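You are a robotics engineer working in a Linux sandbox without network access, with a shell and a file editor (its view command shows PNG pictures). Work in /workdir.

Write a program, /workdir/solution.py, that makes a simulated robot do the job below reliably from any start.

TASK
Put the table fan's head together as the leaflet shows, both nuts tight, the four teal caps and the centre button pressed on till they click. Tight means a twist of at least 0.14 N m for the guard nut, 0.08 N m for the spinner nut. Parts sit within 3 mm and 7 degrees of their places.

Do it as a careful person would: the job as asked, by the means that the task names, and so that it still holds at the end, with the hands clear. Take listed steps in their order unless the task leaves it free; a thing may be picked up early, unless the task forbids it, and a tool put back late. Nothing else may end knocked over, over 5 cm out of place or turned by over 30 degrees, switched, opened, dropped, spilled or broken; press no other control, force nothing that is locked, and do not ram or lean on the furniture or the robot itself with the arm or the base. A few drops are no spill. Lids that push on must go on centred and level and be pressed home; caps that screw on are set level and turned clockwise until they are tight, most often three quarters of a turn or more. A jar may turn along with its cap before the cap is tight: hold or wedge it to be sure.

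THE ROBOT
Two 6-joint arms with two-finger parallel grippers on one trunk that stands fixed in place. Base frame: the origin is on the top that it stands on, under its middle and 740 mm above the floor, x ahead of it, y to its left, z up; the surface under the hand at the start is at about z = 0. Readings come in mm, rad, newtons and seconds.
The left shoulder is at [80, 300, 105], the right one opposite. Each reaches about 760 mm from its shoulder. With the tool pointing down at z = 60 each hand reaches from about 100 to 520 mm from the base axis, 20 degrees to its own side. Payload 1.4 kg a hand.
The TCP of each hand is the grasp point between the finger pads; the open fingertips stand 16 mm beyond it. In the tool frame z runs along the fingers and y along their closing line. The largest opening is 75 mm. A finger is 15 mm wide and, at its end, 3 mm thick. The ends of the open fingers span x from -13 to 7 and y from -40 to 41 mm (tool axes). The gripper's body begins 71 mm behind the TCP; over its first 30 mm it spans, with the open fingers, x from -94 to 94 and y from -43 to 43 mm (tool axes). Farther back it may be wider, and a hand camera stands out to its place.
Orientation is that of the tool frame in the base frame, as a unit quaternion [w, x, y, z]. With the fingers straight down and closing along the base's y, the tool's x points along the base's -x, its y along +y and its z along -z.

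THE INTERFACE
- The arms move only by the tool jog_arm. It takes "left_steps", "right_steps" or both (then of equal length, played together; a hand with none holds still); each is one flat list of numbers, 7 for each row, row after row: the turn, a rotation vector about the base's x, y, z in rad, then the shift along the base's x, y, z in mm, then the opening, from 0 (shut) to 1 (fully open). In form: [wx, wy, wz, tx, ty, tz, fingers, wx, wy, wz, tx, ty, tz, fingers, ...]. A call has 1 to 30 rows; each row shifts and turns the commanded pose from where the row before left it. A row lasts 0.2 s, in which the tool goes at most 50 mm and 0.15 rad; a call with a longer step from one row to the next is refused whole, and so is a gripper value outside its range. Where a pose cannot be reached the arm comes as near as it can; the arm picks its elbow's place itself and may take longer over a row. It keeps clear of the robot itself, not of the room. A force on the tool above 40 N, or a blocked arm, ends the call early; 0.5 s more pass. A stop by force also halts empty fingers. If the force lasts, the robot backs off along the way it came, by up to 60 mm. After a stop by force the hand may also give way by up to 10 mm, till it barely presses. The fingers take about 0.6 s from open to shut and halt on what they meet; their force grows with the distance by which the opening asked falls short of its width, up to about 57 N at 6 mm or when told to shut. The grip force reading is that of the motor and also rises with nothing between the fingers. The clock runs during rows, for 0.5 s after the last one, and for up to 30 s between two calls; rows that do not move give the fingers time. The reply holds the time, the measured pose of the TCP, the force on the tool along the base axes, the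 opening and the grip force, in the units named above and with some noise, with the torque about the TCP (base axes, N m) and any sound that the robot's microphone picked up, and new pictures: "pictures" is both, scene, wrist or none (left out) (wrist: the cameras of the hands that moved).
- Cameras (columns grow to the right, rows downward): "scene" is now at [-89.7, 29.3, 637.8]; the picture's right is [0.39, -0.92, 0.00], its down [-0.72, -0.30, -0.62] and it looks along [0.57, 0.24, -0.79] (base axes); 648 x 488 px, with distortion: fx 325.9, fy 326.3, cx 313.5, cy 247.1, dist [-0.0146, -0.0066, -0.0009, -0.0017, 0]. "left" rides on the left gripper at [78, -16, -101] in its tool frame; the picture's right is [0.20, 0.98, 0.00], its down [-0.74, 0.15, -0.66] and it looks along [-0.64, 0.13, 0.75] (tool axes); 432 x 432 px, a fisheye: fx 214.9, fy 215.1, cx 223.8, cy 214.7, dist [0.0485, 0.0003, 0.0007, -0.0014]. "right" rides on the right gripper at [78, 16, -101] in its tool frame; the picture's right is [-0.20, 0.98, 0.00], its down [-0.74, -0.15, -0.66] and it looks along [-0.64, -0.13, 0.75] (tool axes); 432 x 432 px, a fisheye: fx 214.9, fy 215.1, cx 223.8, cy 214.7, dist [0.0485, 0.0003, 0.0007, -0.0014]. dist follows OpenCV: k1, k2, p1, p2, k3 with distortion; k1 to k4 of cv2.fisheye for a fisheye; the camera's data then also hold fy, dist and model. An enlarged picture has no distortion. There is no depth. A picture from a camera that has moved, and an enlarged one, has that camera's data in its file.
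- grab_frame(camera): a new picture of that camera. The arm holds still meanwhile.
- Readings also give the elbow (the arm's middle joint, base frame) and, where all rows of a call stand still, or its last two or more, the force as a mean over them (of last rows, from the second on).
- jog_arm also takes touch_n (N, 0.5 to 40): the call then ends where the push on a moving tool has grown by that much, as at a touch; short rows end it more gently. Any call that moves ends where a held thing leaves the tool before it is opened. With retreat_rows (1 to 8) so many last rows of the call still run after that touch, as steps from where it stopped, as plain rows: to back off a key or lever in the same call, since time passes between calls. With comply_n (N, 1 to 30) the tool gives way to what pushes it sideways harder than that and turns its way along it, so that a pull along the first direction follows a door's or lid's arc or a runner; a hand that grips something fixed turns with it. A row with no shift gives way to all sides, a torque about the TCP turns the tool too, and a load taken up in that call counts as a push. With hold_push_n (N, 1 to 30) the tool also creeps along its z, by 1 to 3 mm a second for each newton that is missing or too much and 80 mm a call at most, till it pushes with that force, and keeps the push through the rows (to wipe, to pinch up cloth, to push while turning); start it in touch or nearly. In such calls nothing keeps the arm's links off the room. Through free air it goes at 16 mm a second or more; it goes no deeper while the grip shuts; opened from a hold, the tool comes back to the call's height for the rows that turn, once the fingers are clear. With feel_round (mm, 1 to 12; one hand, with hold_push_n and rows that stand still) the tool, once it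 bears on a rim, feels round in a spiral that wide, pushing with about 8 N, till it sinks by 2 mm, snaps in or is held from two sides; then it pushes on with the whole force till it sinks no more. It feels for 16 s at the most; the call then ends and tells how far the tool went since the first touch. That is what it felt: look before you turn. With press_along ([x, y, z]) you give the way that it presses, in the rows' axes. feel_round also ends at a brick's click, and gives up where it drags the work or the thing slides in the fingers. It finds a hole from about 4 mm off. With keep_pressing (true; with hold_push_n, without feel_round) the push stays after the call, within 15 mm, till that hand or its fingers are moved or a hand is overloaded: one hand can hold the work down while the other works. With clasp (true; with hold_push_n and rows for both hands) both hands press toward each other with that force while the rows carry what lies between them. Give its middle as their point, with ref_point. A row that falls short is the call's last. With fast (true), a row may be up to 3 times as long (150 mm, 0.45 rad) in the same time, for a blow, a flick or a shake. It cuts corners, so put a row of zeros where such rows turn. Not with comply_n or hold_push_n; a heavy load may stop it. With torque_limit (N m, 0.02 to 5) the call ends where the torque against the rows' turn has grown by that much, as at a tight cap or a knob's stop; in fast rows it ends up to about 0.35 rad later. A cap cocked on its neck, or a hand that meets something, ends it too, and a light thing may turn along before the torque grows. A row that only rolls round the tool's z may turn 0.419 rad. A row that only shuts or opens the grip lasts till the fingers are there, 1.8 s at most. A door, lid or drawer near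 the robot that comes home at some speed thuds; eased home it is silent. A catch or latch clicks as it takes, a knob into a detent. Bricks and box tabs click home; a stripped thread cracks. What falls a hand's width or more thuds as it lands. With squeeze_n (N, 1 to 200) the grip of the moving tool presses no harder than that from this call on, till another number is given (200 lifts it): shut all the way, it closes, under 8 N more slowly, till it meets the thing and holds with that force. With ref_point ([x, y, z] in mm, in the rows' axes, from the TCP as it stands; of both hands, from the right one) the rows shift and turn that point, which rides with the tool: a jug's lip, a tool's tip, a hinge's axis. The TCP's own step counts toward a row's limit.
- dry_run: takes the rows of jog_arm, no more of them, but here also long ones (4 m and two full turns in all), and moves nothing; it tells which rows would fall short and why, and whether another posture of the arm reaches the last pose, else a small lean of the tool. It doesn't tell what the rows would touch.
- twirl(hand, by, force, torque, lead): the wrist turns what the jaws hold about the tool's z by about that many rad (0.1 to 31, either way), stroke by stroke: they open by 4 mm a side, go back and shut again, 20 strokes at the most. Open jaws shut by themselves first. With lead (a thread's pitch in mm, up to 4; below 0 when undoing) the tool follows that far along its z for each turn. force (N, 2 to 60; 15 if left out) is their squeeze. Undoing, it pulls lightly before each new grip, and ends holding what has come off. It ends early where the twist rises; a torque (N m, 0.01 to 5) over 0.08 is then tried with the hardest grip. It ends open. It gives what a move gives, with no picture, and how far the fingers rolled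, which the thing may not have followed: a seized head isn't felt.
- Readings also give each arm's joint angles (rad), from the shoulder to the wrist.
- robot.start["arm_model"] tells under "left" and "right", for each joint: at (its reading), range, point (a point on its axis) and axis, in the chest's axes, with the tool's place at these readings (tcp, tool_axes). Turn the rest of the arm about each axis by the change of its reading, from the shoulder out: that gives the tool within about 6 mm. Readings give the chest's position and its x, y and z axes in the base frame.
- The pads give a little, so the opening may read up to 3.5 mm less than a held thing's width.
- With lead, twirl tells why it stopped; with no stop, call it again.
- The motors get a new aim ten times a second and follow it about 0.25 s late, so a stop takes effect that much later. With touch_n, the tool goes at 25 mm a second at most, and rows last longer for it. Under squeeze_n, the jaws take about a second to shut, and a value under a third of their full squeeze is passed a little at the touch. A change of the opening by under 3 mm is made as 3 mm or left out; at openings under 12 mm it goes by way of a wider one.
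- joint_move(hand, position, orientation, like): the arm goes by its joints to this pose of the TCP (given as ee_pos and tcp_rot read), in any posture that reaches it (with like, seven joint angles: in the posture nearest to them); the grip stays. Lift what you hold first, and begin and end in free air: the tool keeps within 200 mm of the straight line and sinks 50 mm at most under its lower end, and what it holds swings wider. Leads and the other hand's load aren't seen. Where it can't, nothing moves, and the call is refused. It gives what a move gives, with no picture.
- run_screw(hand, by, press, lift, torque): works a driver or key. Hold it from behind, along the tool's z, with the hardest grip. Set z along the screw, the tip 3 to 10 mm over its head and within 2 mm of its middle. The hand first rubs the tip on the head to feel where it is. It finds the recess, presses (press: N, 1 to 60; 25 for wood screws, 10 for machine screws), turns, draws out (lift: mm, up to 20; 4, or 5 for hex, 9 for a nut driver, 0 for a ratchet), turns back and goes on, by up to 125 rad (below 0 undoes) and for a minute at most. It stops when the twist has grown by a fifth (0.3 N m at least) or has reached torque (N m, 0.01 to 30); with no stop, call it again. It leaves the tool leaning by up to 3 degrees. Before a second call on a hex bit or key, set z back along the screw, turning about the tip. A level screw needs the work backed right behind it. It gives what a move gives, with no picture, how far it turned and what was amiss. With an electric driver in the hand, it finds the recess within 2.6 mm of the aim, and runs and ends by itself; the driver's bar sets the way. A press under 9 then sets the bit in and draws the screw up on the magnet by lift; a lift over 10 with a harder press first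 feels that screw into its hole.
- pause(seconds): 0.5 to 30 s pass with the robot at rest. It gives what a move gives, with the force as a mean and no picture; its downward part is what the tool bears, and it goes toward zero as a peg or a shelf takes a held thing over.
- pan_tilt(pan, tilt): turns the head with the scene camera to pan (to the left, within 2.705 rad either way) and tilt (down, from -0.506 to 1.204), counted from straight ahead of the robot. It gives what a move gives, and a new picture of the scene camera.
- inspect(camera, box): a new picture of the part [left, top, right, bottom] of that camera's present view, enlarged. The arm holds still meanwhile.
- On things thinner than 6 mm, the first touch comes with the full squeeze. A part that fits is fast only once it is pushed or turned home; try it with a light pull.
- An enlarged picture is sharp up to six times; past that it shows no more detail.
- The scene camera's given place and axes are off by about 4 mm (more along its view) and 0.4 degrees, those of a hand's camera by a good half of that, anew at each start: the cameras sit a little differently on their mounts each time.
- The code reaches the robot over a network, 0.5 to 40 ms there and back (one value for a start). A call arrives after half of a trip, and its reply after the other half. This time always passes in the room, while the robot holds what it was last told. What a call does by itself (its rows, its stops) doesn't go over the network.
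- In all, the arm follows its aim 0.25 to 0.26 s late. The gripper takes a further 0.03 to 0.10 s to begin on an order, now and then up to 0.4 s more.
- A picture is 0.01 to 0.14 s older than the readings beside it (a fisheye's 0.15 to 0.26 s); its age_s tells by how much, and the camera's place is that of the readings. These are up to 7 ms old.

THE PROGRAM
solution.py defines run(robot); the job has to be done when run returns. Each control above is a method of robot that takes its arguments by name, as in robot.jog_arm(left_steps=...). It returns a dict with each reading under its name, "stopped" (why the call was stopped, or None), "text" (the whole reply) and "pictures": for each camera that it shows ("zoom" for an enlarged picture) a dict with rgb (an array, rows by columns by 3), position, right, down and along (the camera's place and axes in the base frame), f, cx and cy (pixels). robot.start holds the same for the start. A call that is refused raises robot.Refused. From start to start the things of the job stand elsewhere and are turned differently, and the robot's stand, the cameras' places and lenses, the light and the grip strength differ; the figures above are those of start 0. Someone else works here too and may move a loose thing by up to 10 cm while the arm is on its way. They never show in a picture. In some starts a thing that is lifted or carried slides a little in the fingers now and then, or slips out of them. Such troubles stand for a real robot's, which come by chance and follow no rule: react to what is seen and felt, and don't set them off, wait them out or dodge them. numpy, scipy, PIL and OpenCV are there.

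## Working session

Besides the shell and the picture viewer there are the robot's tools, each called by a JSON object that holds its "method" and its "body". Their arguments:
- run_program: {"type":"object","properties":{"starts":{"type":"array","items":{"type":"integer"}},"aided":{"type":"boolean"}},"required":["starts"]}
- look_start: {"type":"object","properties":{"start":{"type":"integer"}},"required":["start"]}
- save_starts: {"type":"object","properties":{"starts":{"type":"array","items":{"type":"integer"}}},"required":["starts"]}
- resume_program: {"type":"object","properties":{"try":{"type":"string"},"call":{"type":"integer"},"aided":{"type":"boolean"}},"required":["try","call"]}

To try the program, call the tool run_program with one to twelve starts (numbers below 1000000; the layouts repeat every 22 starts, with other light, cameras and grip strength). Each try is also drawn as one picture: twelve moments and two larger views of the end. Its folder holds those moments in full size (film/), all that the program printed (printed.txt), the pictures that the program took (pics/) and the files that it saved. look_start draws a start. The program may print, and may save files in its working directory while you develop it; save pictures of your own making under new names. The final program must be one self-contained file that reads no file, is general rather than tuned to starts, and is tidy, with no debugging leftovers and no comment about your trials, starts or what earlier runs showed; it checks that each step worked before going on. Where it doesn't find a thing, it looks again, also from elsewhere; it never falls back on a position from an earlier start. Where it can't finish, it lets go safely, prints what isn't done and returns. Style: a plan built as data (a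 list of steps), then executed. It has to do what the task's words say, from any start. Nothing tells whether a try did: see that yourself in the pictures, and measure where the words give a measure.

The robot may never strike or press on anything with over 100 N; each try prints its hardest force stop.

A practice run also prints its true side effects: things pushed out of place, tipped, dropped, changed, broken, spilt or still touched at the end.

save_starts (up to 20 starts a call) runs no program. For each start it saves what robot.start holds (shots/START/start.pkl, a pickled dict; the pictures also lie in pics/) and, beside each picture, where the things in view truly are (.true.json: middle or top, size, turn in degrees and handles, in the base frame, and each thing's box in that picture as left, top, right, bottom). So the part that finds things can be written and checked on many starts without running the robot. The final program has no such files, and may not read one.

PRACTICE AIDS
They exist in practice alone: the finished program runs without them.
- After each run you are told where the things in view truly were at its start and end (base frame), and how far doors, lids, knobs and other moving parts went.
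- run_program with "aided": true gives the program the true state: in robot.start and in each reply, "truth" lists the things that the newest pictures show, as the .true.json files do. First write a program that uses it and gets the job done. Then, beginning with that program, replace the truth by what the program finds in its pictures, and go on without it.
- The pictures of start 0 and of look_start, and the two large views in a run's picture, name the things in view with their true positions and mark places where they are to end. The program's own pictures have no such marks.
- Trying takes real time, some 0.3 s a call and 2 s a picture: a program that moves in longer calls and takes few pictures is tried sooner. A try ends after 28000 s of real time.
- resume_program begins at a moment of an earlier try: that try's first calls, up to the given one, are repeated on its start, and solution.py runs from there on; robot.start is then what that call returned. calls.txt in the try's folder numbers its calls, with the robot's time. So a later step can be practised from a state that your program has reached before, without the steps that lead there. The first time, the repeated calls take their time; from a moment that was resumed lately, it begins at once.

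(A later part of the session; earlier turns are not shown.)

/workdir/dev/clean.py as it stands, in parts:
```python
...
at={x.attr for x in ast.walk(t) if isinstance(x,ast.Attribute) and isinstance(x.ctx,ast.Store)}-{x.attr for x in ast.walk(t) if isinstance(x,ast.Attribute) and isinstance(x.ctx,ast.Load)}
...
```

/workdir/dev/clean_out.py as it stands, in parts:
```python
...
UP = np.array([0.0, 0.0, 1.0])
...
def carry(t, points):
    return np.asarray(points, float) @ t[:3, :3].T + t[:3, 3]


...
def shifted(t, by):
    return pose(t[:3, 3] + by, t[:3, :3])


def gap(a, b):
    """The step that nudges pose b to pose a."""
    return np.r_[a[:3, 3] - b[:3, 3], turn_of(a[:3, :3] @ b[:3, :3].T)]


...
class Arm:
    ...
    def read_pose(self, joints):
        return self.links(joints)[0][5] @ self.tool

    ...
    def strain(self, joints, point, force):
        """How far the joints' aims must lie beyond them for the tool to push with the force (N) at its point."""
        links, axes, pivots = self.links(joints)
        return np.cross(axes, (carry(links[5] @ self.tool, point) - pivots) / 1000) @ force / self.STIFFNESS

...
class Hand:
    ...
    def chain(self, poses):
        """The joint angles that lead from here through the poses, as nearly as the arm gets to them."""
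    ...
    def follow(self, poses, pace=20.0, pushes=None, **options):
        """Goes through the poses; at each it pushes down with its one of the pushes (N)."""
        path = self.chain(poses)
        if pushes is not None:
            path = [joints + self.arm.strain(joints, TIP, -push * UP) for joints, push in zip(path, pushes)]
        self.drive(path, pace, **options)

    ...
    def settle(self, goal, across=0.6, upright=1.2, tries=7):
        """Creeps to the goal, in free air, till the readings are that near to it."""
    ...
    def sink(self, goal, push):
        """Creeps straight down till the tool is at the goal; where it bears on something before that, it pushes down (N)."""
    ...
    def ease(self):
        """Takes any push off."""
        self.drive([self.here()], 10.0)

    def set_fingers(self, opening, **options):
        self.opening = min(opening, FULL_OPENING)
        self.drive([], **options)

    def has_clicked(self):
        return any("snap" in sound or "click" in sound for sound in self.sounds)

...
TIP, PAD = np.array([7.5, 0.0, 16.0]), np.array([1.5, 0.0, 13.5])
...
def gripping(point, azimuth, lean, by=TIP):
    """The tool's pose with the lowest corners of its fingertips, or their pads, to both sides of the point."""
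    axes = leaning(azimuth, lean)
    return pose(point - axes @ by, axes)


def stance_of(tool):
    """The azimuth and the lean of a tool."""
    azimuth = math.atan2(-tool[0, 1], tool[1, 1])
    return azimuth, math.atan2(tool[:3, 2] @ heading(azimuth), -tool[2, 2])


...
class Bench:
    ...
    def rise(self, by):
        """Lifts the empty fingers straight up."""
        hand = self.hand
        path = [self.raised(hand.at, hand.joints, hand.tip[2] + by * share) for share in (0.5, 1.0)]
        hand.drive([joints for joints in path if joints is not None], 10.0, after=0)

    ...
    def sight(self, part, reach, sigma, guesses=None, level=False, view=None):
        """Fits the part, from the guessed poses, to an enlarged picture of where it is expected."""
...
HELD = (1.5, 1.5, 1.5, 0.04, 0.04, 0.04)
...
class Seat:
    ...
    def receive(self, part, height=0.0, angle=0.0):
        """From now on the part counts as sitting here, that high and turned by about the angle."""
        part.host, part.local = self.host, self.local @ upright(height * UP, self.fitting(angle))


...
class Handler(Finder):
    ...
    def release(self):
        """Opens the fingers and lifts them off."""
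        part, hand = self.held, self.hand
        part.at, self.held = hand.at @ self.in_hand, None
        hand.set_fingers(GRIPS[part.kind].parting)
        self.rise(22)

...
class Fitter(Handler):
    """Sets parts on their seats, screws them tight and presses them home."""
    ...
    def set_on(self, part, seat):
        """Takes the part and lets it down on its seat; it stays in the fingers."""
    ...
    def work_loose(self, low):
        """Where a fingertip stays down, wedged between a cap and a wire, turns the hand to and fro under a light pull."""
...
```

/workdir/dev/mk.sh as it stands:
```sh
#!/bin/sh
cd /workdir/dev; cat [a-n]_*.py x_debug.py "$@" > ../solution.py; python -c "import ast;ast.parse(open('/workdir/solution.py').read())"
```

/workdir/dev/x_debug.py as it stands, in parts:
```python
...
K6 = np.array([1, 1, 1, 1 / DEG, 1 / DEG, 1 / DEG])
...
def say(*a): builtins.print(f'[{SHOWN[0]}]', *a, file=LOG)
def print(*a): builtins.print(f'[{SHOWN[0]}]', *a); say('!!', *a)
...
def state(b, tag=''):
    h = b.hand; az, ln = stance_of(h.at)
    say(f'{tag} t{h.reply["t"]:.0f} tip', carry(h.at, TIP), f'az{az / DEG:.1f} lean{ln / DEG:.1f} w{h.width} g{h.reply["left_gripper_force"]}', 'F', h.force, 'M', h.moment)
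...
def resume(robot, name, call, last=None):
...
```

View /workdir/pics/m.png

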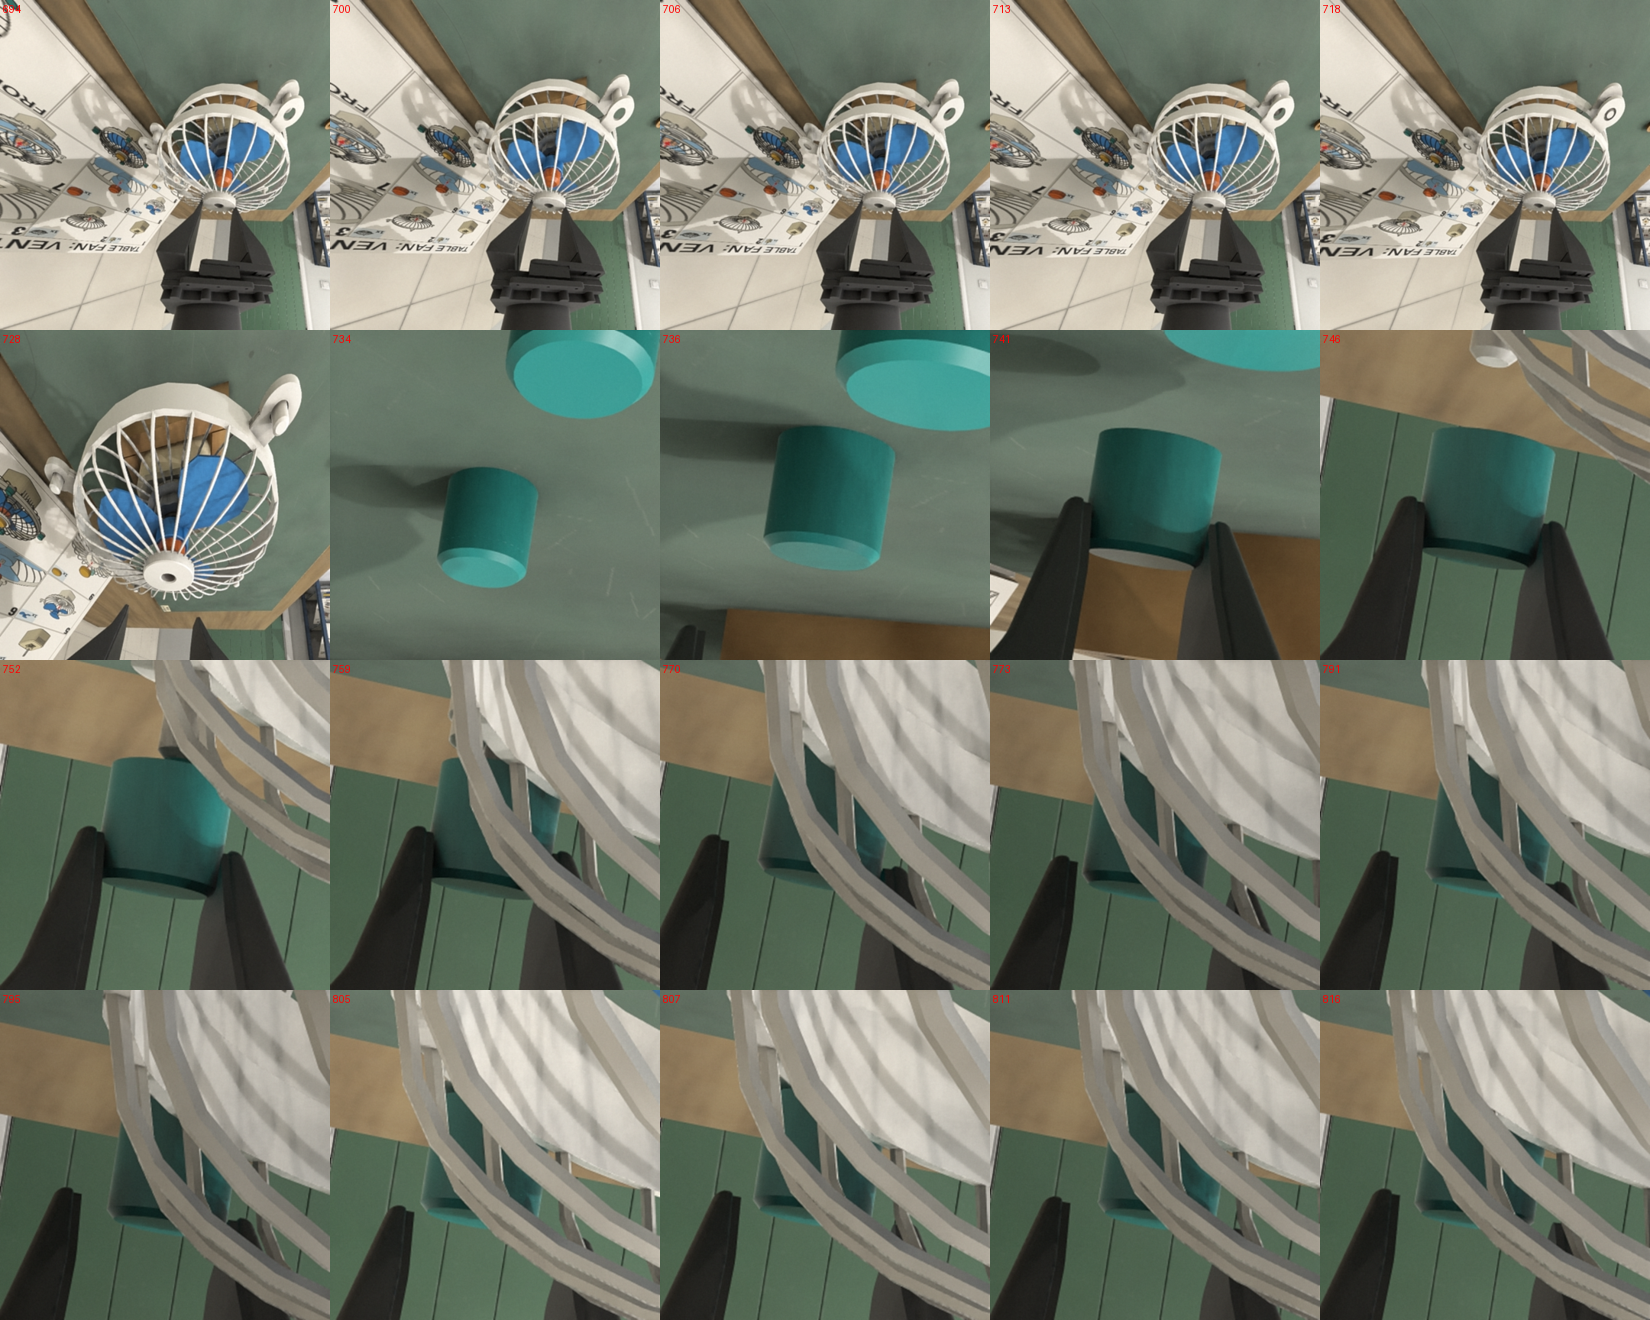

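```bash
cd /workdir/dev; sed -n '/def push_home/,/def withdraw/p' j_fit.py; grep -n "begin\|def execute" -A1 n_plan.py; for r in ../runs/067_* ../runs/064_*; do echo $r $(grep -c "anew" $r/log.txt); done
```

```text
    def push_home(self, most):
        """Pushes the held part straight down, harder and harder up to most (N), till it clicks; tells whether it did."""
        hand, start = self.hand, self.hand.at
        with contextlib.suppress(Trouble):
            for push in np.arange(7, most, 2.0):
                if not hand.has_clicked():
                    hand.follow([shifted(start, (hand.at[2, 3] - start[2, 3] - 0.5) * UP)], 6.0, [push], after=3)
                    state(self, f' push {push}')
        hand.follow([start], 10.0)
        hand.ease()
        return hand.has_clicked()

    def grip_anew(self, part, height):
        """Opens the fingers a little round a part that sits on its seat, and takes it again at that height."""
        hand, stance = self.hand, stance_of(self.hand.at)
        for _ in range(3):
            hand.set_fingers(GRIPS[part.kind].width + 3.5)
            for _ in range(2):
                fit, _ = self.sight(part, 4, HELD)
                part.at = fit.at if fit.quality > 0.3 else part.at
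                say(' anew', f'{fit.quality:.2f}', carry(inverse(part.at), hand.tip))
                hand.settle(gripping(carry(part.at, height * UP), *stance), 0.8, 0.5)
            hand.set_fingers(0, squeeze_n=40)
            self.in_hand = inverse(hand.at) @ part.at
            state(self, f' anew {carry(inverse(part.at), hand.tip)}')
            if self.has_hold():
                return
        raise Trouble(f"the {part.kind.name} is not between the fingers")

    def snap_on(self, part, seat, most, higher_grips):
        """Sets the part on and pushes it till it clicks; where a finger bears on the guard first, it is gripped higher."""
        self.hand.sounds.clear()
        self.set_on(part, seat)
        part.at = self.hand.at @ self.in_hand
        clicked = self.push_home(most)
        for height in higher_grips:
            if not clicked:
                self.grip_anew(part, height)
                clicked = self.push_home(most)
        if not clicked:
            self.hand.glide(shifted(self.hand.at, seat.rise * UP), 3.0)
            raise Trouble(f"the {part.kind.name} does not click")
        low = self.hand.at
        self.release()
        seat.receive(part)
        self.work_loose(low)

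    def work_loose(self, low):
        """Where a fingertip stays down, wedged between a cap and a wire, turns the hand to and fro under a light pull."""
        hand, tip = self.hand, carry(low, TIP)
        outward = math.atan2(*(tip - self.housing.place)[1::-1])
        along_rim = math.copysign(DEG, math.sin(2 * (stance_of(low)[0] - outward)))
        for angle, pull in ((4, 22), (8, 22), (-2, 26), (10, 26), (-4, 30), (12, 30)):
            if hand.tip[2] < tip[2] + 7:
                joints = self.raised(upright(tip, angle * along_rim) @ pose(-tip) @ low, hand.joints, tip[2] + pull)
                hand.drive([] if joints is None else [joints], 10.0)
                state(self, f' loose {angle} {joints is not None}')

    def snap_cap_on(self, seat, most):
        """Presses on that one of the loose caps which is the handiest for the pin."""
        if seat.part is None:
            caps = [cap for cap in self.all_of(CAP) if cap.host is None]
            seat.part = best_first(((self.ways_to_take(cap, seat) or [(-99, None)])[0][0], cap) for cap in caps)[0][1]
        self.snap_on(seat.part, seat, most, (11.3, 12.0, 12.5))

    def recover(self):
        """Brings things into a known state after a step has gone wrong."""
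        hand, part = self.hand, self.held
        hand.rest()
        self.hand.ease()
        if part is not None and not self.has_hold():
            part.at, self.held = pose(np.r_[(hand.at @ self.in_hand)[:2, 3], BOARD]), None
            part.fallen = True
            hand.set_fingers(GRIPS[part.kind].opening)
            self.rise(30)
            self.search(part)
        elif part is None:
            hand.set_fingers(hand.width + 10)
            self.rise(22)

    def withdraw(self):
44:def execute(fitter, steps, tries=6):
45-    """Does the steps in their order, each one again where it goes wrong; gives the names of those that are not done."""
--
49:                begin(fitter, name)
50-                if attempt:
../runs/067_start110 3
../runs/067_start111 0
../runs/067_start114 0
../runs/067_start116 0
../runs/067_start117 3
../runs/067_start118 3
../runs/067_start120 0
../runs/067_start124 12
../runs/067_start127 0
../runs/067_start129 0
../runs/067_start130 0
../runs/067_start152 0
../runs/064_start112 0
../runs/064_start113 0
../runs/064_start115 3
../runs/064_start119 0
../runs/064_start121 0
../runs/064_start122 0
../runs/064_start123 0
../runs/064_start125 3
../runs/064_start126 6
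../runs/064_start42 0
../runs/064_start64 3
../runs/064_start86 0
```

```bash
cd /workdir/runs; grep -n "== press\|anew\| push \|loose\|heard\|!!" 067_start124/log.txt | cut -c1-190 | head -90; for r in 067_start110 067_start117 067_start118 064_start115 064_start125 064_start126 064_start64; do echo $r; grep "== press\|anew" $r/log.txt | grep -B1 anew | cut -c1-150; done
```

```text
345:[193] == press cap 1 on call 650 t983 wall1506 cpu91
368:[206]  push 7.0 t1064 tip [587.69 44.56 118.21] az3.0 lean49.1 w13.8 g25.6 F [-0.28 -0.74 8.80] M [0.19 0.10 0.02]
369:[206]  push 9.0 t1066 tip [587.33 44.71 117.27] az2.7 lean49.1 w13.8 g25.6 F [0.62 -1.34 11.25] M [0.24 -0.02 0.07]
374:[207]  anew 0.64 [-0.54 -1.72 11.18]
382:[208]  anew 0.68 [-0.24 1.12 10.62]
391:[208]  anew [0.98 -0.64 9.84] t1090 tip [591.11 43.95 121.08] az3.4 lean49.6 w13.8 g38.3 F [0.79 -0.01 0.84] M [0.01 0.01 0.00]
393:[208]  push 7.0 t1093 tip [590.89 43.64 118.27] az3.3 lean49.7 w13.8 g38.0 F [0.10 -0.46 7.81] M [0.03 0.02 0.02]
395:[208]  push 9.0 t1095 tip [591.14 44.28 117.40] az3.4 lean50.1 w13.8 g38.4 F [-0.27 -0.02 9.23] M [0.10 0.00 0.03]
400:[209]  anew 0.47 [0.98 -0.27 9.64]
408:[210]  anew 0.65 [-1.75 0.14 15.11]
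416:[210]  anew [0.12 0.07 12.60] t1121 tip [590.88 44.72 123.80] az3.8 lean49.7 w13.4 g34.1 F [-1.00 0.45 0.38] M [-0.05 -0.02 0.04]
418:[210]  push 7.0 t1124 tip [590.39 44.47 121.13] az3.7 lean49.5 w13.4 g34.3 F [0.69 -0.41 7.68] M [0.01 -0.05 0.00]
420:[210]  push 9.0 t1126 tip [590.72 44.74 120.18] az3.8 lean49.6 w13.4 g35.1 F [-0.27 -0.13 9.39] M [-0.02 -0.06 0.01]
425:[211]  anew 0.62 [-1.61 0.70 13.48]
430:[212]  anew 0.68 [-0.67 -0.47 12.83]
432:[212]  anew [0.17 -0.24 14.86] t1139 tip [590.84 45.88 126.05] az3.9 lean49.9 w0.0 g26.3 F [-1.21 1.00 -0.22] M [-0.01 0.01 -0.01]
434:[213]  anew 0.69 [1.37 0.10 14.69]
441:[214]  anew 0.62 [-0.48 0.34 12.56]
443:[214]  anew [-0.65 -0.01 14.09] t1149 tip [589.25 44.09 125.57] az3.6 lean50.1 w13.1 g34.3 F [1.18 -0.93 0.43] M [-0.02 0.03 -0.04]
445:[214]  push 7.0 t1153 tip [588.21 43.97 121.83] az3.5 lean50.0 w13.1 g34.5 F [0.48 0.00 6.19] M [0.03 -0.07 0.04]
447:[214]  push 9.0 t1155 tip [588.76 44.74 120.63] az3.6 lean50.3 w13.1 g35.0 F [0.72 -0.36 8.98] M [0.00 -0.08 0.04]
449:[214]  push 11.0 t1156 tip [587.44 43.93 119.67] az3.6 lean50.1 w13.1 g34.8 F [0.11 0.04 10.13] M [0.04 -0.09 0.01]
450:[214]    >> ['heard: snap', 'stops so far: 4', 'stopped in row 6 (left hand): the arm was blocked; the commanded pose is now the measured one']
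456:[214] == press cap 2 on call 773 t1163 wall2019 cpu116
507:[227]  push 7.0 t1234 tip [586.94 175.18 117.31] az-28.0 lean35.4 w13.8 g25.1 F [-0.26 0.04 6.78] M [-0.01 -0.02 0.00]
509:[227]  push 9.0 t1236 tip [587.30 175.37 116.47] az-28.1 lean35.7 w13.8 g25.6 F [0.30 -0.08 9.68] M [-0.01 -0.03 0.02]
511:[227]  push 11.0 t1237 tip [587.06 175.64 115.80] az-28.0 lean35.8 w13.8 g25.4 F [-0.88 0.38 10.42] M [-0.02 -0.02 0.04]
512:[227]    >> ['heard: snap', 'stops so far: 4']
513:[227]  push 13.0 t1239 tip [586.48 177.10 113.30] az-27.9 lean35.5 w13.8 g25.4 F [-0.01 0.63 13.03] M [-0.07 -0.05 -0.02]
519:[227] == press cap 3 on call 825 t1245 wall2179 cpu138
555:[236]  push 7.0 t1291 tip [460.06 42.25 116.80] az-33.1 lean33.7 w14.1 g25.4 F [-0.09 -0.22 6.89] M [-0.01 -0.05 -0.02]
557:[236]  push 9.0 t1293 tip [459.59 41.90 116.26] az-33.0 lean33.8 w14.1 g25.6 F [-0.74 0.10 8.83] M [-0.02 -0.04 0.00]
559:[236]  push 11.0 t1294 tip [459.26 42.07 115.71] az-33.0 lean33.8 w14.1 g25.0 F [-0.57 0.15 10.51] M [-0.04 -0.02 -0.01]
561:[236]  push 13.0 t1296 tip [459.26 42.72 114.54] az-33.0 lean33.7 w14.1 g25.4 F [-1.23 -0.33 12.56] M [0.02 -0.08 -0.04]
562:[236]    >> ['heard: snap', 'stops so far: 4']
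563:[236]  push 15.0 t1298 tip [458.60 42.95 112.71] az-33.1 lean33.6 w14.1 g25.2 F [-1.04 -0.86 14.60] M [0.03 -0.14 -0.02]
569:[236] == press cap 4 on call 865 t1303 wall2289 cpu150
617:[249]  push 7.0 t1362 tip [456.85 171.31 118.08] az-40.2 lean35.8 w13.8 g26.0 F [-0.53 0.05 7.03] M [0.02 -0.01 -0.02]
619:[249]  push 9.0 t1363 tip [455.62 171.95 117.01] az-40.2 lean35.5 w13.8 g25.6 F [-1.47 0.73 9.11] M [-0.02 -0.07 -0.01]
621:[249]  push 11.0 t1365 tip [455.56 172.44 116.26] az-40.0 lean35.4 w13.8 g25.5 F [-1.85 0.96 13.16] M [-0.02 -0.09 0.03]
622:[249]    >> ['heard: snap', 'stops so far: 4']
623:[249]  push 13.0 t1366 tip [455.14 173.04 114.68] az-40.1 lean35.3 w13.8 g25.0 F [-2.11 1.13 14.12] M [-0.08 -0.14 0.02]
629:[249] == press the centre button on call 914 t1372 wall2405 cpu168
672:[260]  push 7.0 t1425 tip [524.45 106.86 152.34] az-22.4 lean33.4 w32.6 g32.1 F [-0.74 0.58 5.96] M [-0.01 0.01 -0.04]
673:[260]    >> ['heard: snap', 'stops so far: 4']
674:[260]  push 9.0 t1426 tip [524.12 107.22 150.82] az-22.4 lean33.6 w32.6 g31.3 F [0.04 0.14 8.83] M [0.04 -0.03 0.00]
683:[261] !! The fan's head is put together.
067_start110
[196] == press cap 3 on call 666 t1036 wall1809 cpu115
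[210]  anew 0.79 [0.22 -0.09 11.17]
[211]  anew 0.81 [0.19 -0.09 11.19]
[211]  anew [0.16 0.00 11.89] t1121 tip [441.49 28.46 123.68] az-79.6 lean33.7 w13.6 g35.5 F [-0.68 0.26 0.05] M [0.00 0.02 0.01]
067_start117
[180] == press cap 1 on call 583 t881 wall1428 cpu85
[190]  anew 0.82 [-1.65 -1.55 8.01]
[191]  anew 0.78 [-1.21 -0.27 11.16]
[191]  anew [-0.40 0.21 11.27] t966 tip [570.41 35.83 122.52] az9.2 lean46.9 w13.4 g34.2 F [0.16 -0.48 0.52] M [-0.02 0.00 0.00]
067_start118
[184] == press cap 1 on call 595 t898 wall1399 cpu86
[196]  anew 0.81 [-0.72 -2.26 8.39]
[197]  anew 0.82 [0.05 1.07 11.69]
[197]  anew [-1.03 -0.98 10.57] t996 tip [577.74 27.65 121.73] az9.2 lean48.2 w13.5 g40.4 F [-1.17 0.77 0.43] M [-0.02 0.02 0.01]
064_start115
[189] == press cap 1 on call 578 t891 wall1588 cpu88
[201]  anew 0.93 [-0.40 -1.83 8.53]
[202]  anew 0.94 [-1.29 -0.20 10.48]
[202]  anew [-0.38 0.83 12.82] t989 tip [567.24 45.91 123.72] az9.5 lean45.6 w13.8 g35.3 F [0.73 -0.64 0.49] M [-0.02 -0.05 0.02]
064_start125
[172] == press cap 1 on call 557 t871 wall1508 cpu84
[184]  anew 0.88 [-0.25 -2.71 7.95]
[185]  anew 0.87 [-1.48 -1.93 10.13]
[185]  anew [-0.15 0.97 11.86] t960 tip [574.18 38.23 123.76] az9.8 lean48.3 w12.8 g34.1 F [-0.23 -1.50 -0.03] M [-0.06 -0.06 -0.02]
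064_start126
[179] == press cap 1 on call 574 t886 wall1626 cpu85
[193]  anew 0.79 [-0.41 -2.12 8.77]
[194]  anew 0.80 [-0.10 1.44 11.57]
[194]  anew [-0.12 -0.53 13.61] t994 tip [584.41 40.83 124.83] az10.7 lean48.3 w13.6 g35.1 F [-1.27 0.81 0.19] M [-0.02 0.02 -0.01]
--
[229] == press the centre button on call 798 t1225 wall2560 cpu159
[239]  anew 0.88 [-2.24 0.14 11.36]
[240]  anew 0.90 [0.01 0.03 10.09]
[240]  anew [0.39 0.17 10.40] t1289 tip [518.65 102.92 155.15] az-23.1 lean32.9 w32.4 g32.7 F [-0.97 0.59 -0.04] M [-0.03 0.00 0.06]
064_start64
[376] == press cap 2 on call 1090 t1417 wall2609 cpu242
[392]  anew 0.82 [-0.56 -2.60 7.87]
[393]  anew 0.86 [-1.65 2.56 13.33]
[393]  anew [-0.26 -1.28 12.46] t1526 tip [575.28 46.22 124.00] az11.8 lean46.6 w13.5 g33.9 F [-0.79 0.46 0.14] M [0.01 0.00 -0.01]
```

```bash
cd /workdir/runs; sed -n 360,373p 067_start124/log.txt | cut -c1-200; sed -n 391,399p 067_start124/log.txt | cut -c1-200;  sed -n 416,424p 067_start124/log.txt | cut -c1-200; for r in 067_start110 067_start117 067_start118 064_start115 064_start125 064_start126 064_start64; do echo $r; grep " push \|anew \[\|blocked\|snap\|== press" $r/log.txt | grep -B7 -A6 -m1 anew | cut -c1-140; done
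```

```text
[202]  host 0.46 [-0.36 -0.23 -0.01 -0.38 0.35 0.53]
[202]  miss [0.69 0.92 1.39 0.21 -0.03 -0.00]
[203]  held 0.88 [0.13 -0.01 -0.01 -0.08 -0.02 0.07] 14.1
[204]  host 0.48 [0.86 0.69 -0.17 -0.31 0.20 -0.17]
[204]  miss [0.36 0.22 2.35 -0.24 -0.02 0.00]
[205]  held 0.84 [0.47 0.37 -0.06 0.30 0.05 -0.10] 14.1
[206]  host 0.49 [0.08 0.33 -0.30 -0.21 0.23 0.36]
[206]  over [-0.23 -0.23 3.02] yaw 17.1 t1055 tip [587.99 43.52 120.73] az3.7 lean47.3 w14.1 g25.4 F [1.11 -0.43 0.88] M [0.03 0.03 0.00]
[206]  push 7.0 t1064 tip [587.69 44.56 118.21] az3.0 lean49.1 w13.8 g25.6 F [-0.28 -0.74 8.80] M [0.19 0.10 0.02]
[206]  push 9.0 t1066 tip [587.33 44.71 117.27] az2.7 lean49.1 w13.8 g25.6 F [0.62 -1.34 11.25] M [0.24 -0.02 0.07]
[206]    >> ['stops so far: 1', 'stopped in row 6 (left hand): the arm was blocked (hand on something outside); the commanded pose is now the m']
[206]    >> ['stops so far: 1']
[206]    >> ['stops so far: 1']
[206]    >> ['stops so far: 1']
[208]  anew [0.98 -0.64 9.84] t1090 tip [591.11 43.95 121.08] az3.4 lean49.6 w13.8 g38.3 F [0.79 -0.01 0.84] M [0.01 0.01 0.00]
[208]    >> ['stops so far: 1']
[208]  push 7.0 t1093 tip [590.89 43.64 118.27] az3.3 lean49.7 w13.8 g38.0 F [0.10 -0.46 7.81] M [0.03 0.02 0.02]
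[208]    >> ['stops so far: 1']
[208]  push 9.0 t1095 tip [591.14 44.28 117.40] az3.4 lean50.1 w13.8 g38.4 F [-0.27 -0.02 9.23] M [0.10 0.00 0.03]
[208]    >> ['stops so far: 2', 'stopped in row 6 (left hand): the arm was blocked (hand on something outside); the commanded pose is now the m']
[208]    >> ['stops so far: 2']
[208]    >> ['stops so far: 2']
[208]    >> ['stops so far: 2']
[210]  anew [0.12 0.07 12.60] t1121 tip [590.88 44.72 123.80] az3.8 lean49.7 w13.4 g34.1 F [-1.00 0.45 0.38] M [-0.05 -0.02 0.04]
[210]    >> ['stops so far: 2']
[210]  push 7.0 t1124 tip [590.39 44.47 121.13] az3.7 lean49.5 w13.4 g34.3 F [0.69 -0.41 7.68] M [0.01 -0.05 0.00]
[210]    >> ['stops so far: 2']
[210]  push 9.0 t1126 tip [590.72 44.74 120.18] az3.8 lean49.6 w13.4 g35.1 F [-0.27 -0.13 9.39] M [-0.02 -0.06 0.01]
[210]    >> ['stops so far: 3', 'stopped in row 6 (left hand): the arm was blocked; the commanded pose is now the measured one']
[210]    >> ['stops so far: 3']
[210]    >> ['stops so far: 3']
[210]    >> ['stops so far: 3']
067_start110
[196] == press cap 3 on call 666 t1036 wall1809 cpu115
[209]  push 7.0 t1107 tip [440.28 29.07 117.88] az-79.5 lean33.3 w13.9 g22.2 F [-0.20 -0.09 6.63] M [-0.01 -0.02 0.02]
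[209]  push 9.0 t1109 tip [439.44 28.25 116.11] az-79.4 lean33.5 w13.9 g21.9 F [0.04 -0.32 9.58] M [-0.03 -0.01 0.02]
[209]  push 11.0 t1111 tip [438.42 27.64 115.03] az-79.5 lean33.6 w13.9 g22.3 F [0.07 -0.24 12.20] M [-0.02 -0.03 0.03]
[209]  push 13.0 t1112 tip [437.73 27.65 113.33] az-79.5 lean33.6 w13.9 g21.8 F [-0.29 -0.71 13.91] M [-0.03 -0.05 0.00]
[209]  push 15.0 t1114 tip [437.17 28.17 112.43] az-79.5 lean33.6 w13.9 g22.0 F [-0.38 -0.87 15.69] M [0.04 -0.03 -0.06]
[209]  push 17.0 t1115 tip [436.77 27.73 111.05] az-79.8 lean33.8 w13.9 g21.8 F [-0.95 -0.83 18.34] M [0.09 -0.10 -0.05]
[211]  anew [0.16 0.00 11.89] t1121 tip [441.49 28.46 123.68] az-79.6 lean33.7 w13.6 g35.5 F [-0.68 0.26 0.05] M [0.00 0.02 0.01]
[211]  push 7.0 t1124 tip [440.64 29.23 120.78] az-79.5 lean33.4 w13.6 g35.4 F [0.08 -0.19 6.81] M [-0.02 0.00 0.00]
[211]  push 9.0 t1126 tip [438.20 27.77 117.63] az-79.7 lean33.3 w13.6 g35.5 F [0.04 -0.73 9.02] M [0.00 -0.01 -0.01]
[211]    >> ['heard: snap']
[211]  push 11.0 t1127 tip [437.73 26.93 115.91] az-79.8 lean33.7 w13.6 g34.9 F [-0.64 -0.20 10.89] M [0.07 -0.07 -0.02]
[211] == press cap 4 on call 730 t1132 wall2049 cpu140
[224]  push 7.0 t1202 tip [438.16 158.68 117.84] az-43.1 lean32.9 w13.9 g21.1 F [-0.18 0.44 8.02] M [0.02 -0.05 0.00]
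067_start117
[180] == press cap 1 on call 583 t881 wall1428 cpu85
[189]  push 7.0 t943 tip [568.29 34.16 116.09] az9.6 lean46.8 w13.9 g25.9 F [0.00 0.52 5.89] M [0.01 -0.09 0.01]
[189]  push 9.0 t945 tip [569.65 33.22 114.43] az9.6 lean47.3 w13.9 g26.9 F [0.77 -0.98 9.28] M [0.03 -0.05 0.00]
[189]  push 11.0 t947 tip [569.29 33.55 113.00] az9.5 lean47.1 w13.9 g26.1 F [0.29 -0.09 10.90] M [0.05 -0.11 0.01]
[189]  push 13.0 t948 tip [569.08 33.35 111.79] az9.6 lean47.0 w13.9 g25.9 F [0.75 -0.72 13.84] M [0.09 -0.07 0.03]
[189]    >> ['stops so far: 1', 'stopped in row 6 (left hand): the arm was blocked (hand on something outside); the commanded pose is now th
[191]  anew [-0.40 0.21 11.27] t966 tip [570.41 35.83 122.52] az9.2 lean46.9 w13.4 g34.2 F [0.16 -0.48 0.52] M [-0.02 0.00 0.00]
[191]  push 7.0 t969 tip [569.77 35.31 119.31] az9.0 lean46.7 w13.4 g33.6 F [0.24 -0.53 7.01] M [-0.04 -0.08 0.01]
[191]  push 9.0 t971 tip [570.69 34.39 117.02] az9.1 lean47.1 w13.4 g33.3 F [0.38 -0.66 9.39] M [0.01 -0.05 -0.02]
[191]  push 11.0 t973 tip [570.19 34.59 115.59] az9.0 lean46.7 w13.4 g33.2 F [-0.94 0.08 11.02] M [0.02 -0.10 -0.01]
[191]    >> ['heard: snap', 'stops so far: 1']
[191]  push 13.0 t975 tip [570.13 34.30 113.49] az8.9 lean46.9 w13.4 g34.2 F [0.28 -0.70 13.18] M [0.09 -0.05 0.05]
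[191] == press cap 2 on call 644 t981 wall1746 cpu105
067_start118
[184] == press cap 1 on call 595 t898 wall1399 cpu86
[195]  push 7.0 t968 tip [576.92 26.98 117.19] az9.1 lean48.3 w14.1 g24.5 F [0.43 -0.66 8.44] M [0.02 -0.04 -0.02]
[195]  push 9.0 t970 tip [576.62 26.78 116.21] az8.8 lean48.3 w14.1 g24.5 F [-1.11 0.63 9.04] M [0.00 -0.07 0.00]
[195]  push 11.0 t972 tip [576.30 27.08 115.27] az9.2 lean48.1 w14.1 g24.5 F [-0.06 0.23 11.86] M [0.00 -0.06 -0.02]
[195]  push 13.0 t974 tip [575.79 27.65 113.96] az9.0 lean48.4 w14.1 g24.7 F [-0.92 0.45 13.34] M [0.02 -0.07 0.01]
[195]    >> ['stops so far: 1', 'stopped in row 6 (left hand): the arm was blocked (hand on something outside); the commanded pose is now th
[197]  anew [-1.03 -0.98 10.57] t996 tip [577.74 27.65 121.73] az9.2 lean48.2 w13.5 g40.4 F [-1.17 0.77 0.43] M [-0.02 0.02 0.01]
[197]  push 7.0 t999 tip [578.15 26.51 118.93] az9.3 lean47.6 w13.5 g39.9 F [-0.66 0.62 7.47] M [0.04 -0.05 0.01]
[197]  push 9.0 t1001 tip [578.33 27.03 117.82] az9.2 lean47.9 w13.5 g40.3 F [-0.67 0.44 9.60] M [-0.01 -0.03 0.00]
[197]  push 11.0 t1003 tip [577.75 27.22 116.60] az9.3 lean47.9 w13.5 g40.1 F [-0.96 0.72 11.79] M [-0.01 -0.07 -0.04]
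[197]    >> ['heard: snap', 'stops so far: 1']
[197]  push 13.0 t1004 tip [577.00 27.37 114.45] az9.1 lean47.8 w13.5 g39.7 F [-0.92 0.59 13.85] M [0.01 -0.11 0.01]
[197] == press cap 2 on call 665 t1010 wall1729 cpu109
064_start115
[189] == press cap 1 on call 578 t891 wall1588 cpu88
[200]  push 7.0 t958 tip [567.09 45.03 116.23] az9.9 lean46.1 w14.0 g22.6 F [0.11 -0.20 6.21] M [-0.01 -0.07 0.04]
[200]  push 9.0 t960 tip [567.01 44.61 114.65] az9.7 lean46.2 w14.0 g22.9 F [0.37 -0.37 9.18] M [0.04 -0.07 0.00]
[200]  push 11.0 t961 tip [566.76 45.16 113.09] az9.7 lean46.4 w14.0 g23.3 F [0.64 -0.53 11.09] M [0.06 -0.09 0.04]
[200]  push 13.0 t963 tip [566.64 44.90 112.10] az9.7 lean46.5 w14.0 g23.0 F [1.03 -1.27 14.65] M [0.15 -0.02 0.09]
[200]  push 15.0 t965 tip [566.45 44.53 110.92] az9.9 lean46.5 w14.0 g22.4 F [1.00 -1.45 15.19] M [0.17 0.03 0.07]
[200]    >> ['stops so far: 1', 'stopped in row 6 (left hand): the arm was blocked (hand on something outside); the commanded pose is now th
[202]  anew [-0.38 0.83 12.82] t989 tip [567.24 45.91 123.72] az9.5 lean45.6 w13.8 g35.3 F [0.73 -0.64 0.49] M [-0.02 -0.05 0.02]
[202]  push 7.0 t992 tip [566.40 45.22 118.51] az9.6 lean44.9 w13.8 g35.8 F [1.17 -0.92 6.63] M [-0.02 -0.04 -0.03]
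[202]  push 9.0 t994 tip [566.16 44.75 116.53] az9.4 lean45.0 w13.8 g36.2 F [0.34 -0.51 8.77] M [0.01 -0.09 0.00]
[202]  push 11.0 t996 tip [565.82 45.01 115.02] az9.2 lean45.0 w13.8 g35.9 F [0.37 -0.47 10.54] M [0.03 -0.10 -0.03]
[202]    >> ['heard: snap', 'stops so far: 1']
[202]  push 13.0 t998 tip [565.71 44.78 112.75] az9.3 lean45.0 w13.5 g35.8 F [0.58 -0.55 13.29] M [0.10 -0.06 0.01]
[202] == press cap 2 on call 647 t1004 wall1983 cpu109
064_start125
[172] == press cap 1 on call 557 t871 wall1508 cpu84
[183]  push 7.0 t929 tip [572.20 34.41 115.54] az9.8 lean48.4 w14.0 g22.4 F [0.76 -0.58 8.40] M [0.02 -0.06 0.03]
[183]  push 9.0 t931 tip [571.82 34.29 113.76] az9.9 lean48.5 w14.0 g21.7 F [0.15 -0.07 10.34] M [0.06 -0.09 0.03]
[183]  push 11.0 t932 tip [571.78 34.47 112.47] az9.7 lean48.6 w14.0 g21.6 F [1.20 -0.96 13.10] M [0.18 0.04 0.08]
[183]  push 13.0 t934 tip [572.78 35.25 111.16] az9.9 lean48.6 w14.0 g21.5 F [0.55 -0.37 14.96] M [0.23 0.00 0.05]
[183]    >> ['stops so far: 1', 'stopped in row 6 (left hand): the arm was blocked (hand on something outside); the commanded pose is now th
[185]  anew [-0.15 0.97 11.86] t960 tip [574.18 38.23 123.76] az9.8 lean48.3 w12.8 g34.1 F [-0.23 -1.50 -0.03] M [-0.06 -0.06 -0.02]
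[185]  push 7.0 t963 tip [574.66 38.66 120.32] az9.4 lean47.9 w12.8 g33.6 F [0.96 -1.87 7.83] M [-0.06 -0.08 -0.02]
[185]  push 9.0 t965 tip [574.51 38.72 118.04] az9.4 lean48.1 w12.8 g34.1 F [0.00 -1.01 8.86] M [-0.01 -0.09 -0.06]
[185]  push 11.0 t967 tip [574.34 38.40 116.76] az9.2 lean48.3 w12.8 g34.3 F [0.18 -1.46 10.84] M [0.00 -0.15 -0.04]
[185]    >> ['heard: snap', 'stops so far: 1']
[185]  push 13.0 t968 tip [574.24 38.05 114.64] az9.4 lean48.2 w12.8 g33.5 F [-0.02 -1.55 13.26] M [-0.01 -0.11 -0.02]
[185] == press cap 2 on call 620 t975 wall1848 cpu104
064_start126
[179] == press cap 1 on call 574 t886 wall1626 cpu85
[192]  push 7.0 t960 tip [580.88 38.51 117.10] az10.5 lean47.3 w14.0 g20.7 F [0.13 -0.04 8.04] M [0.00 -0.05 -0.02]
[192]  push 9.0 t961 tip [581.26 38.71 115.64] az10.6 lean47.2 w14.0 g20.8 F [0.57 -0.54 10.08] M [0.12 -0.09 0.08]
[192]  push 11.0 t963 tip [580.78 39.80 114.26] az10.6 lean47.3 w14.0 g20.7 F [0.66 -0.82 12.71] M [0.15 -0.04 0.06]
[192]  push 13.0 t965 tip [580.81 39.71 113.60] az10.8 lean47.4 w14.0 g20.5 F [0.52 -0.35 15.18] M [0.14 -0.07 0.09]
[192]    >> ['stops so far: 1', 'stopped in row 6 (left hand): the arm was blocked (hand on something outside); the commanded pose is now th
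[194]  anew [-0.12 -0.53 13.61] t994 tip [584.41 40.83 124.83] az10.7 lean48.3 w13.6 g35.1 F [-1.27 0.81 0.19] M [-0.02 0.02 -0.01]
[194]  push 7.0 t997 tip [583.24 40.73 120.21] az10.6 lean47.8 w13.6 g34.9 F [0.90 -0.38 6.72] M [0.01 -0.06 0.00]
[194]  push 9.0 t999 tip [584.08 39.89 118.03] az10.6 lean48.3 w13.6 g35.0 F [0.68 -0.76 9.26] M [-0.01 -0.05 0.00]
[194]  push 11.0 t1001 tip [583.48 40.39 116.84] az10.7 lean48.3 w13.6 g34.8 F [0.75 -0.26 11.01] M [0.01 -0.04 -0.01]
[194]    >> ['heard: snap', 'stops so far: 1']
[194]  push 13.0 t1002 tip [583.24 40.22 114.78] az10.6 lean48.5 w13.6 g35.0 F [1.11 -0.89 13.09] M [0.04 -0.06 0.03]
[194] == press cap 2 on call 651 t1009 wall2044 cpu108
064_start64
[376] == press cap 2 on call 1090 t1417 wall2609 cpu242
[391]  push 7.0 t1488 tip [572.16 43.43 116.12] az11.4 lean46.1 w14.0 g25.4 F [0.39 -0.26 6.87] M [0.07 0.02 -0.03]
[391]  push 9.0 t1490 tip [572.25 43.79 114.96] az11.5 lean46.6 w14.0 g25.4 F [0.67 -0.90 9.07] M [0.14 -0.04 0.02]
[391]  push 11.0 t1491 tip [571.70 44.13 113.58] az11.4 lean46.5 w13.8 g24.7 F [0.90 -0.89 11.39] M [0.15 0.03 0.03]
[391]  push 13.0 t1493 tip [571.68 44.36 112.25] az11.4 lean46.5 w13.8 g24.8 F [0.57 -0.56 13.23] M [0.23 0.01 0.13]
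[391]  push 15.0 t1495 tip [572.70 44.61 110.97] az11.3 lean46.6 w13.8 g25.0 F [0.58 -1.16 15.14] M [0.26 -0.02 0.13]
[391]    >> ['stops so far: 1', 'stopped in row 6 (left hand): the arm was blocked (hand on something outside); the commanded pose is now th
[393]  anew [-0.26 -1.28 12.46] t1526 tip [575.28 46.22 124.00] az11.8 lean46.6 w13.5 g33.9 F [-0.79 0.46 0.14] M [0.01 0.00 -0.01]
[393]  push 7.0 t1530 tip [574.41 45.29 119.66] az11.9 lean46.2 w13.5 g34.7 F [1.07 -0.80 7.65] M [0.04 -0.05 0.01]
[393]  push 9.0 t1532 tip [575.04 45.13 117.77] az12.1 lean46.4 w13.5 g34.1 F [0.12 -0.12 9.40] M [0.00 -0.04 -0.01]
[393]  push 11.0 t1533 tip [574.40 46.05 115.96] az12.1 lean46.4 w13.5 g34.6 F [-0.55 0.07 10.86] M [0.00 -0.06 0.00]
[393]    >> ['heard: snap', 'stops so far: 1']
[393]  push 13.0 t1535 tip [574.45 45.76 114.49] az11.9 lean46.7 w13.5 g34.0 F [0.52 -0.51 13.23] M [0.12 -0.07 0.01]
[393] == press cap 3 on call 1167 t1541 wall2972 cpu266
```

```bash
cd /workdir/dev; mkdir -p old068; cp [a-n]_*.py clean.py clean_out.py old068/; cat ed.py; cat > x7.py <<'E'

def lag(b): return gap(b.arm.read_pose(b.hand.aim), b.hand.read) * K6
def push_home(self, most):
    hand, start = self.hand, self.hand.at
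    try:
        for push in np.arange(7, most, 1.0):
            if not hand.has_clicked():
                goal = shifted(start, (hand.at[2, 3] - start[2, 3] - 0.5) * UP)
                j = hand.chain([goal])[0]; j = j + self.arm.strain(j, TIP, -push * UP)
                say('  will lag', gap(self.arm.read_pose(j), hand.read) * K6, 'dj', j - hand.joints, 'j', j, 'lim', self.arm.limits[2])
                hand.follow([goal], 6.0, [push], after=3)
                state(self, f' push {push} lag {lag(self)}')
    except Trouble as t: say('trouble', t)
    hand.follow([start], 10.0)
    hand.ease()
    return hand.has_clicked()
Fitter.push_home = push_home
def snap_on(self, part, seat, most, higher):
    hand = self.hand
    hand.sounds.clear()
    self.set_on(part, seat)
    part.at = hand.at @ self.in_hand
    clicked = self.push_home(most)
    low = hand.at
    self.release()
    self.work_loose(low)
    for _ in range(2):
        if clicked: break
        hand.set_fingers(0)
        fit, _ = self.sight(part, 4, HELD)
        say('top fit', fit.quality, gap(fit.at, part.at) * K6)
        top = gripping(carry(part.at, part.kind.height * UP), *stance_of(low))
        hand.settle(shifted(top, 5 * UP), 1.0, 1.5)
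        self.sight(part, 4, HELD); state(self, 'over')
        hand.sink(shifted(top, -4 * UP), 3.0)
        self.sight(part, 4, HELD); state(self, 'on')
        clicked = self.push_home(most)
        self.sight(part, 4, HELD)
        self.rise(22)
    say('clicked', clicked)
    seat.receive(part)
Fitter.snap_on = snap_on
JOBS = [('067_start124', 650, 'press cap 1 on'), ('067_start117', 583, 'press cap 1 on'), ('064_start126', 574, 'press cap 1 on')]
def run(robot):
    for name, call, last in JOBS:
        line = open(f'/workdir/runs/{name}/calls.txt').read().split('\n')[call - 1].split()
        if abs(float(line[1]) - robot.start['t']) < 0.3:
            try: return resume(robot, name, call, last)
            except Exception: return print(traceback.format_exc()[-900:])
    print('no job', robot.start['t'])
E
sh mk.sh x7.py
```

```text
def sub(f,a,b,n=1):
    s=open(f).read(); assert s.count(a)>=1,(f,a); open(f,'w').write(s.replace(a,b) if n==0 else s.replace(a,b,n))
def between(f,a,b,new):
    s=open(f).read(); i=s.index(a); j=s.index(b,i) if b else len(s); open(f,'w').write(s[:i]+new+s[j:])
```

{"method": "resume_program", "body": {"try": "067_start124", "call": 650}}

```text
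start 124: the program ran to its end; ended at 1071 s after 56 calls; force stops 0; side effects: none; picture: runs/069_start124/film.png
truly, at the start (base frame, mm): rear guard middle [775.0, 83.0, 35.0], turned 180.0 degrees; shaft spacer middle [535.0, 260.0, 24.0], turned -180.0 degrees; fan propeller middle [642.0, 231.0, 21.0], turned 180.0 degrees; front guard middle [289.0, 111.0, 32.0], turned -168.0 degrees; guard nut middle [519.0, 205.0, 17.0], turned -178.0 degrees; spinner nut middle [423.0, 133.0, 20.0], turned 27.0 degrees; guard cap middle [385.0, 253.0, 18.0], turned -20.0 degrees; guard cap middle [435.0, 175.0, 18.0], turned -64.0 degrees; guard cap middle [305.0, 237.0, 18.0], turned 3.0 degrees; guard cap middle [434.0, 224.0, 18.0], turned 157.0 degrees; centre button middle [161.0, 91.0, 18.0], turned -2.0 degrees; fan job board middle [510.0, 145.0, 21.0], turned 180.0 degrees; fan housing middle [510.0, 100.0, 69.0], turned 180.0 degrees; fan head leaflet middle [583.0, -147.0, 133.0], turned -177.0 degrees
truly, at the end (base frame, mm): rear guard middle [510.0, 99.0, 97.0], turned -179.0 degrees; shaft spacer middle [510.0, 100.0, 93.0], turned 161.0 degrees; fan propeller middle [508.0, 105.0, 108.0], turned 164.0 degrees; front guard middle [510.0, 99.0, 128.0], turned -179.0 degrees; guard nut middle [510.0, 100.0, 82.0], turned 87.0 degrees; spinner nut middle [510.0, 100.0, 127.0], turned 118.0 degrees; guard cap middle [385.0, 253.0, 18.0], turned -20.0 degrees; guard cap middle [409.0, 283.0, 18.0], turned -46.0 degrees; guard cap middle [575.0, 36.0, 117.0], turned 26.0 degrees; guard cap middle [434.0, 224.0, 18.0], turned 157.0 degrees; centre button middle [161.0, 91.0, 18.0], turned -2.0 degrees; fan housing middle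 [510.0, 100.0, 69.0], turned 180.0 degrees; fan head leaflet middle [583.0, -147.0, 133.0], turned -177.0 degrees; fan job board middle [510.0, 145.0, 21.0], turned 180.0 degrees
[11] []
```

```bash
cd /workdir/runs; grep -A60 " over " 069_start124/log.txt | cut -c1-260
```

```text
[11]  over [-0.78 -0.35 1.33] yaw 23.6 t1052 tip [589.08 43.36 120.10] az11.2 lean48.1 w14.1 g25.5 F [0.74 -0.26 0.28] M [-0.03 -0.08 0.02]
[11]   will lag [-22.37 7.30 -49.42 3.65 9.10 -1.11] dj [-0.00 0.05 0.04 0.08 -0.04 0.00] j [0.57 0.91 0.75 1.02 2.04 0.61] lim [0.30 3.05]
[11]  push 7.0 lag [-22.47 7.80 -47.02 3.57 9.19 -0.88] t1056 tip [589.16 42.92 117.71] az11.0 lean48.2 w14.1 g25.4 F [0.39 0.26 6.92] M [-0.02 -0.07 0.00]
[11]   will lag [-26.29 9.23 -56.02 4.09 10.50 -1.01] dj [-0.00 0.06 0.04 0.10 -0.04 0.00] j [0.57 0.91 0.78 1.02 2.04 0.61] lim [0.30 3.05]
[11]  push 8.0 lag [-26.19 10.13 -55.32 4.11 10.61 -1.11] t1058 tip [589.08 42.00 117.01] az11.1 lean48.3 w14.1 g26.0 F [-0.27 0.33 8.07] M [0.02 -0.07 -0.02]
[11]   will lag [-29.97 11.54 -62.48 4.62 11.92 -1.24] dj [-0.00 0.07 0.04 0.11 -0.05 0.00] j [0.57 0.92 0.79 1.03 2.03 0.61] lim [0.30 3.05]
[11]  push 9.0 lag [-30.77 10.14 -62.18 4.62 11.92 -1.24] t1060 tip [589.84 43.41 116.77] az11.1 lean48.3 w14.1 g25.1 F [0.37 -0.31 8.81] M [0.01 -0.11 0.00]
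[11]   will lag [-34.59 11.57 -68.74 5.13 13.23 -1.36] dj [-0.00 0.08 0.04 0.13 -0.05 0.00] j [0.57 0.93 0.79 1.04 2.02 0.61] lim [0.30 3.05]
[11]  push 10.0 lag [-34.39 11.47 -68.24 5.10 13.22 -1.25] t1061 tip [589.68 43.53 116.25] az11.0 lean48.3 w14.1 g26.2 F [-0.57 0.44 9.61] M [0.00 -0.11 0.00]
[11]   will lag [-38.33 12.98 -74.97 5.60 14.54 -1.36] dj [-0.00 0.08 0.05 0.13 -0.06 0.01] j [0.57 0.93 0.80 1.05 2.02 0.61] lim [0.30 3.05]
[11]  push 11.0 lag [-37.83 13.68 -74.37 5.47 14.42 -1.29] t1063 tip [589.22 42.83 115.58] az10.9 lean48.2 w14.1 g25.8 F [-0.14 0.24 10.95] M [0.05 -0.13 0.01]
[11]   will lag [-41.89 15.27 -81.13 5.97 15.73 -1.39] dj [-0.00 0.08 0.08 0.13 -0.07 0.01] j [0.57 0.94 0.81 1.06 2.01 0.61] lim [0.30 3.05]
[11]  push 12.0 lag [-41.89 14.67 -80.53 5.75 15.61 -1.46] t1064 tip [589.17 43.46 114.96] az11.0 lean48.1 w14.1 g25.7 F [-0.67 0.48 11.27] M [0.00 -0.09 0.00]
[11]   will lag [-46.04 16.31 -87.11 6.25 16.93 -1.56] dj [-0.00 0.09 0.08 0.14 -0.07 0.01] j [0.57 0.95 0.82 1.06 2.01 0.61] lim [0.30 3.05]
[11]    >> ['heard: snap', 'stops so far: 1', 'stopped in row 5 (left hand): the arm was blocked (hand on something outside); the commanded pose is now the m']
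[11] trouble the arm was stopped: stopped in row 5 (left hand): the arm was blocked (hand on something outside)
[11]    >> ['stops so far: 1']
[11]    >> ['stops so far: 1']
[11]    >> ['stops so far: 1']
[11]  open t1069 tip [590.95 41.81 119.48] az10.6 lean47.6 w20.8 g0.0 F [0.32 -0.73 0.50] M [0.05 -0.01 0.06]
[11]    >> ['stops so far: 1']
[11]    >> ['stops so far: 1']
[11]  loose 4 True t1071 tip [588.46 43.81 140.67] az14.3 lean51.7 w21.1 g0.0 F [-0.80 0.60 0.40] M [-0.01 0.03 -0.01]
[11] clicked True
[11] !! []
```

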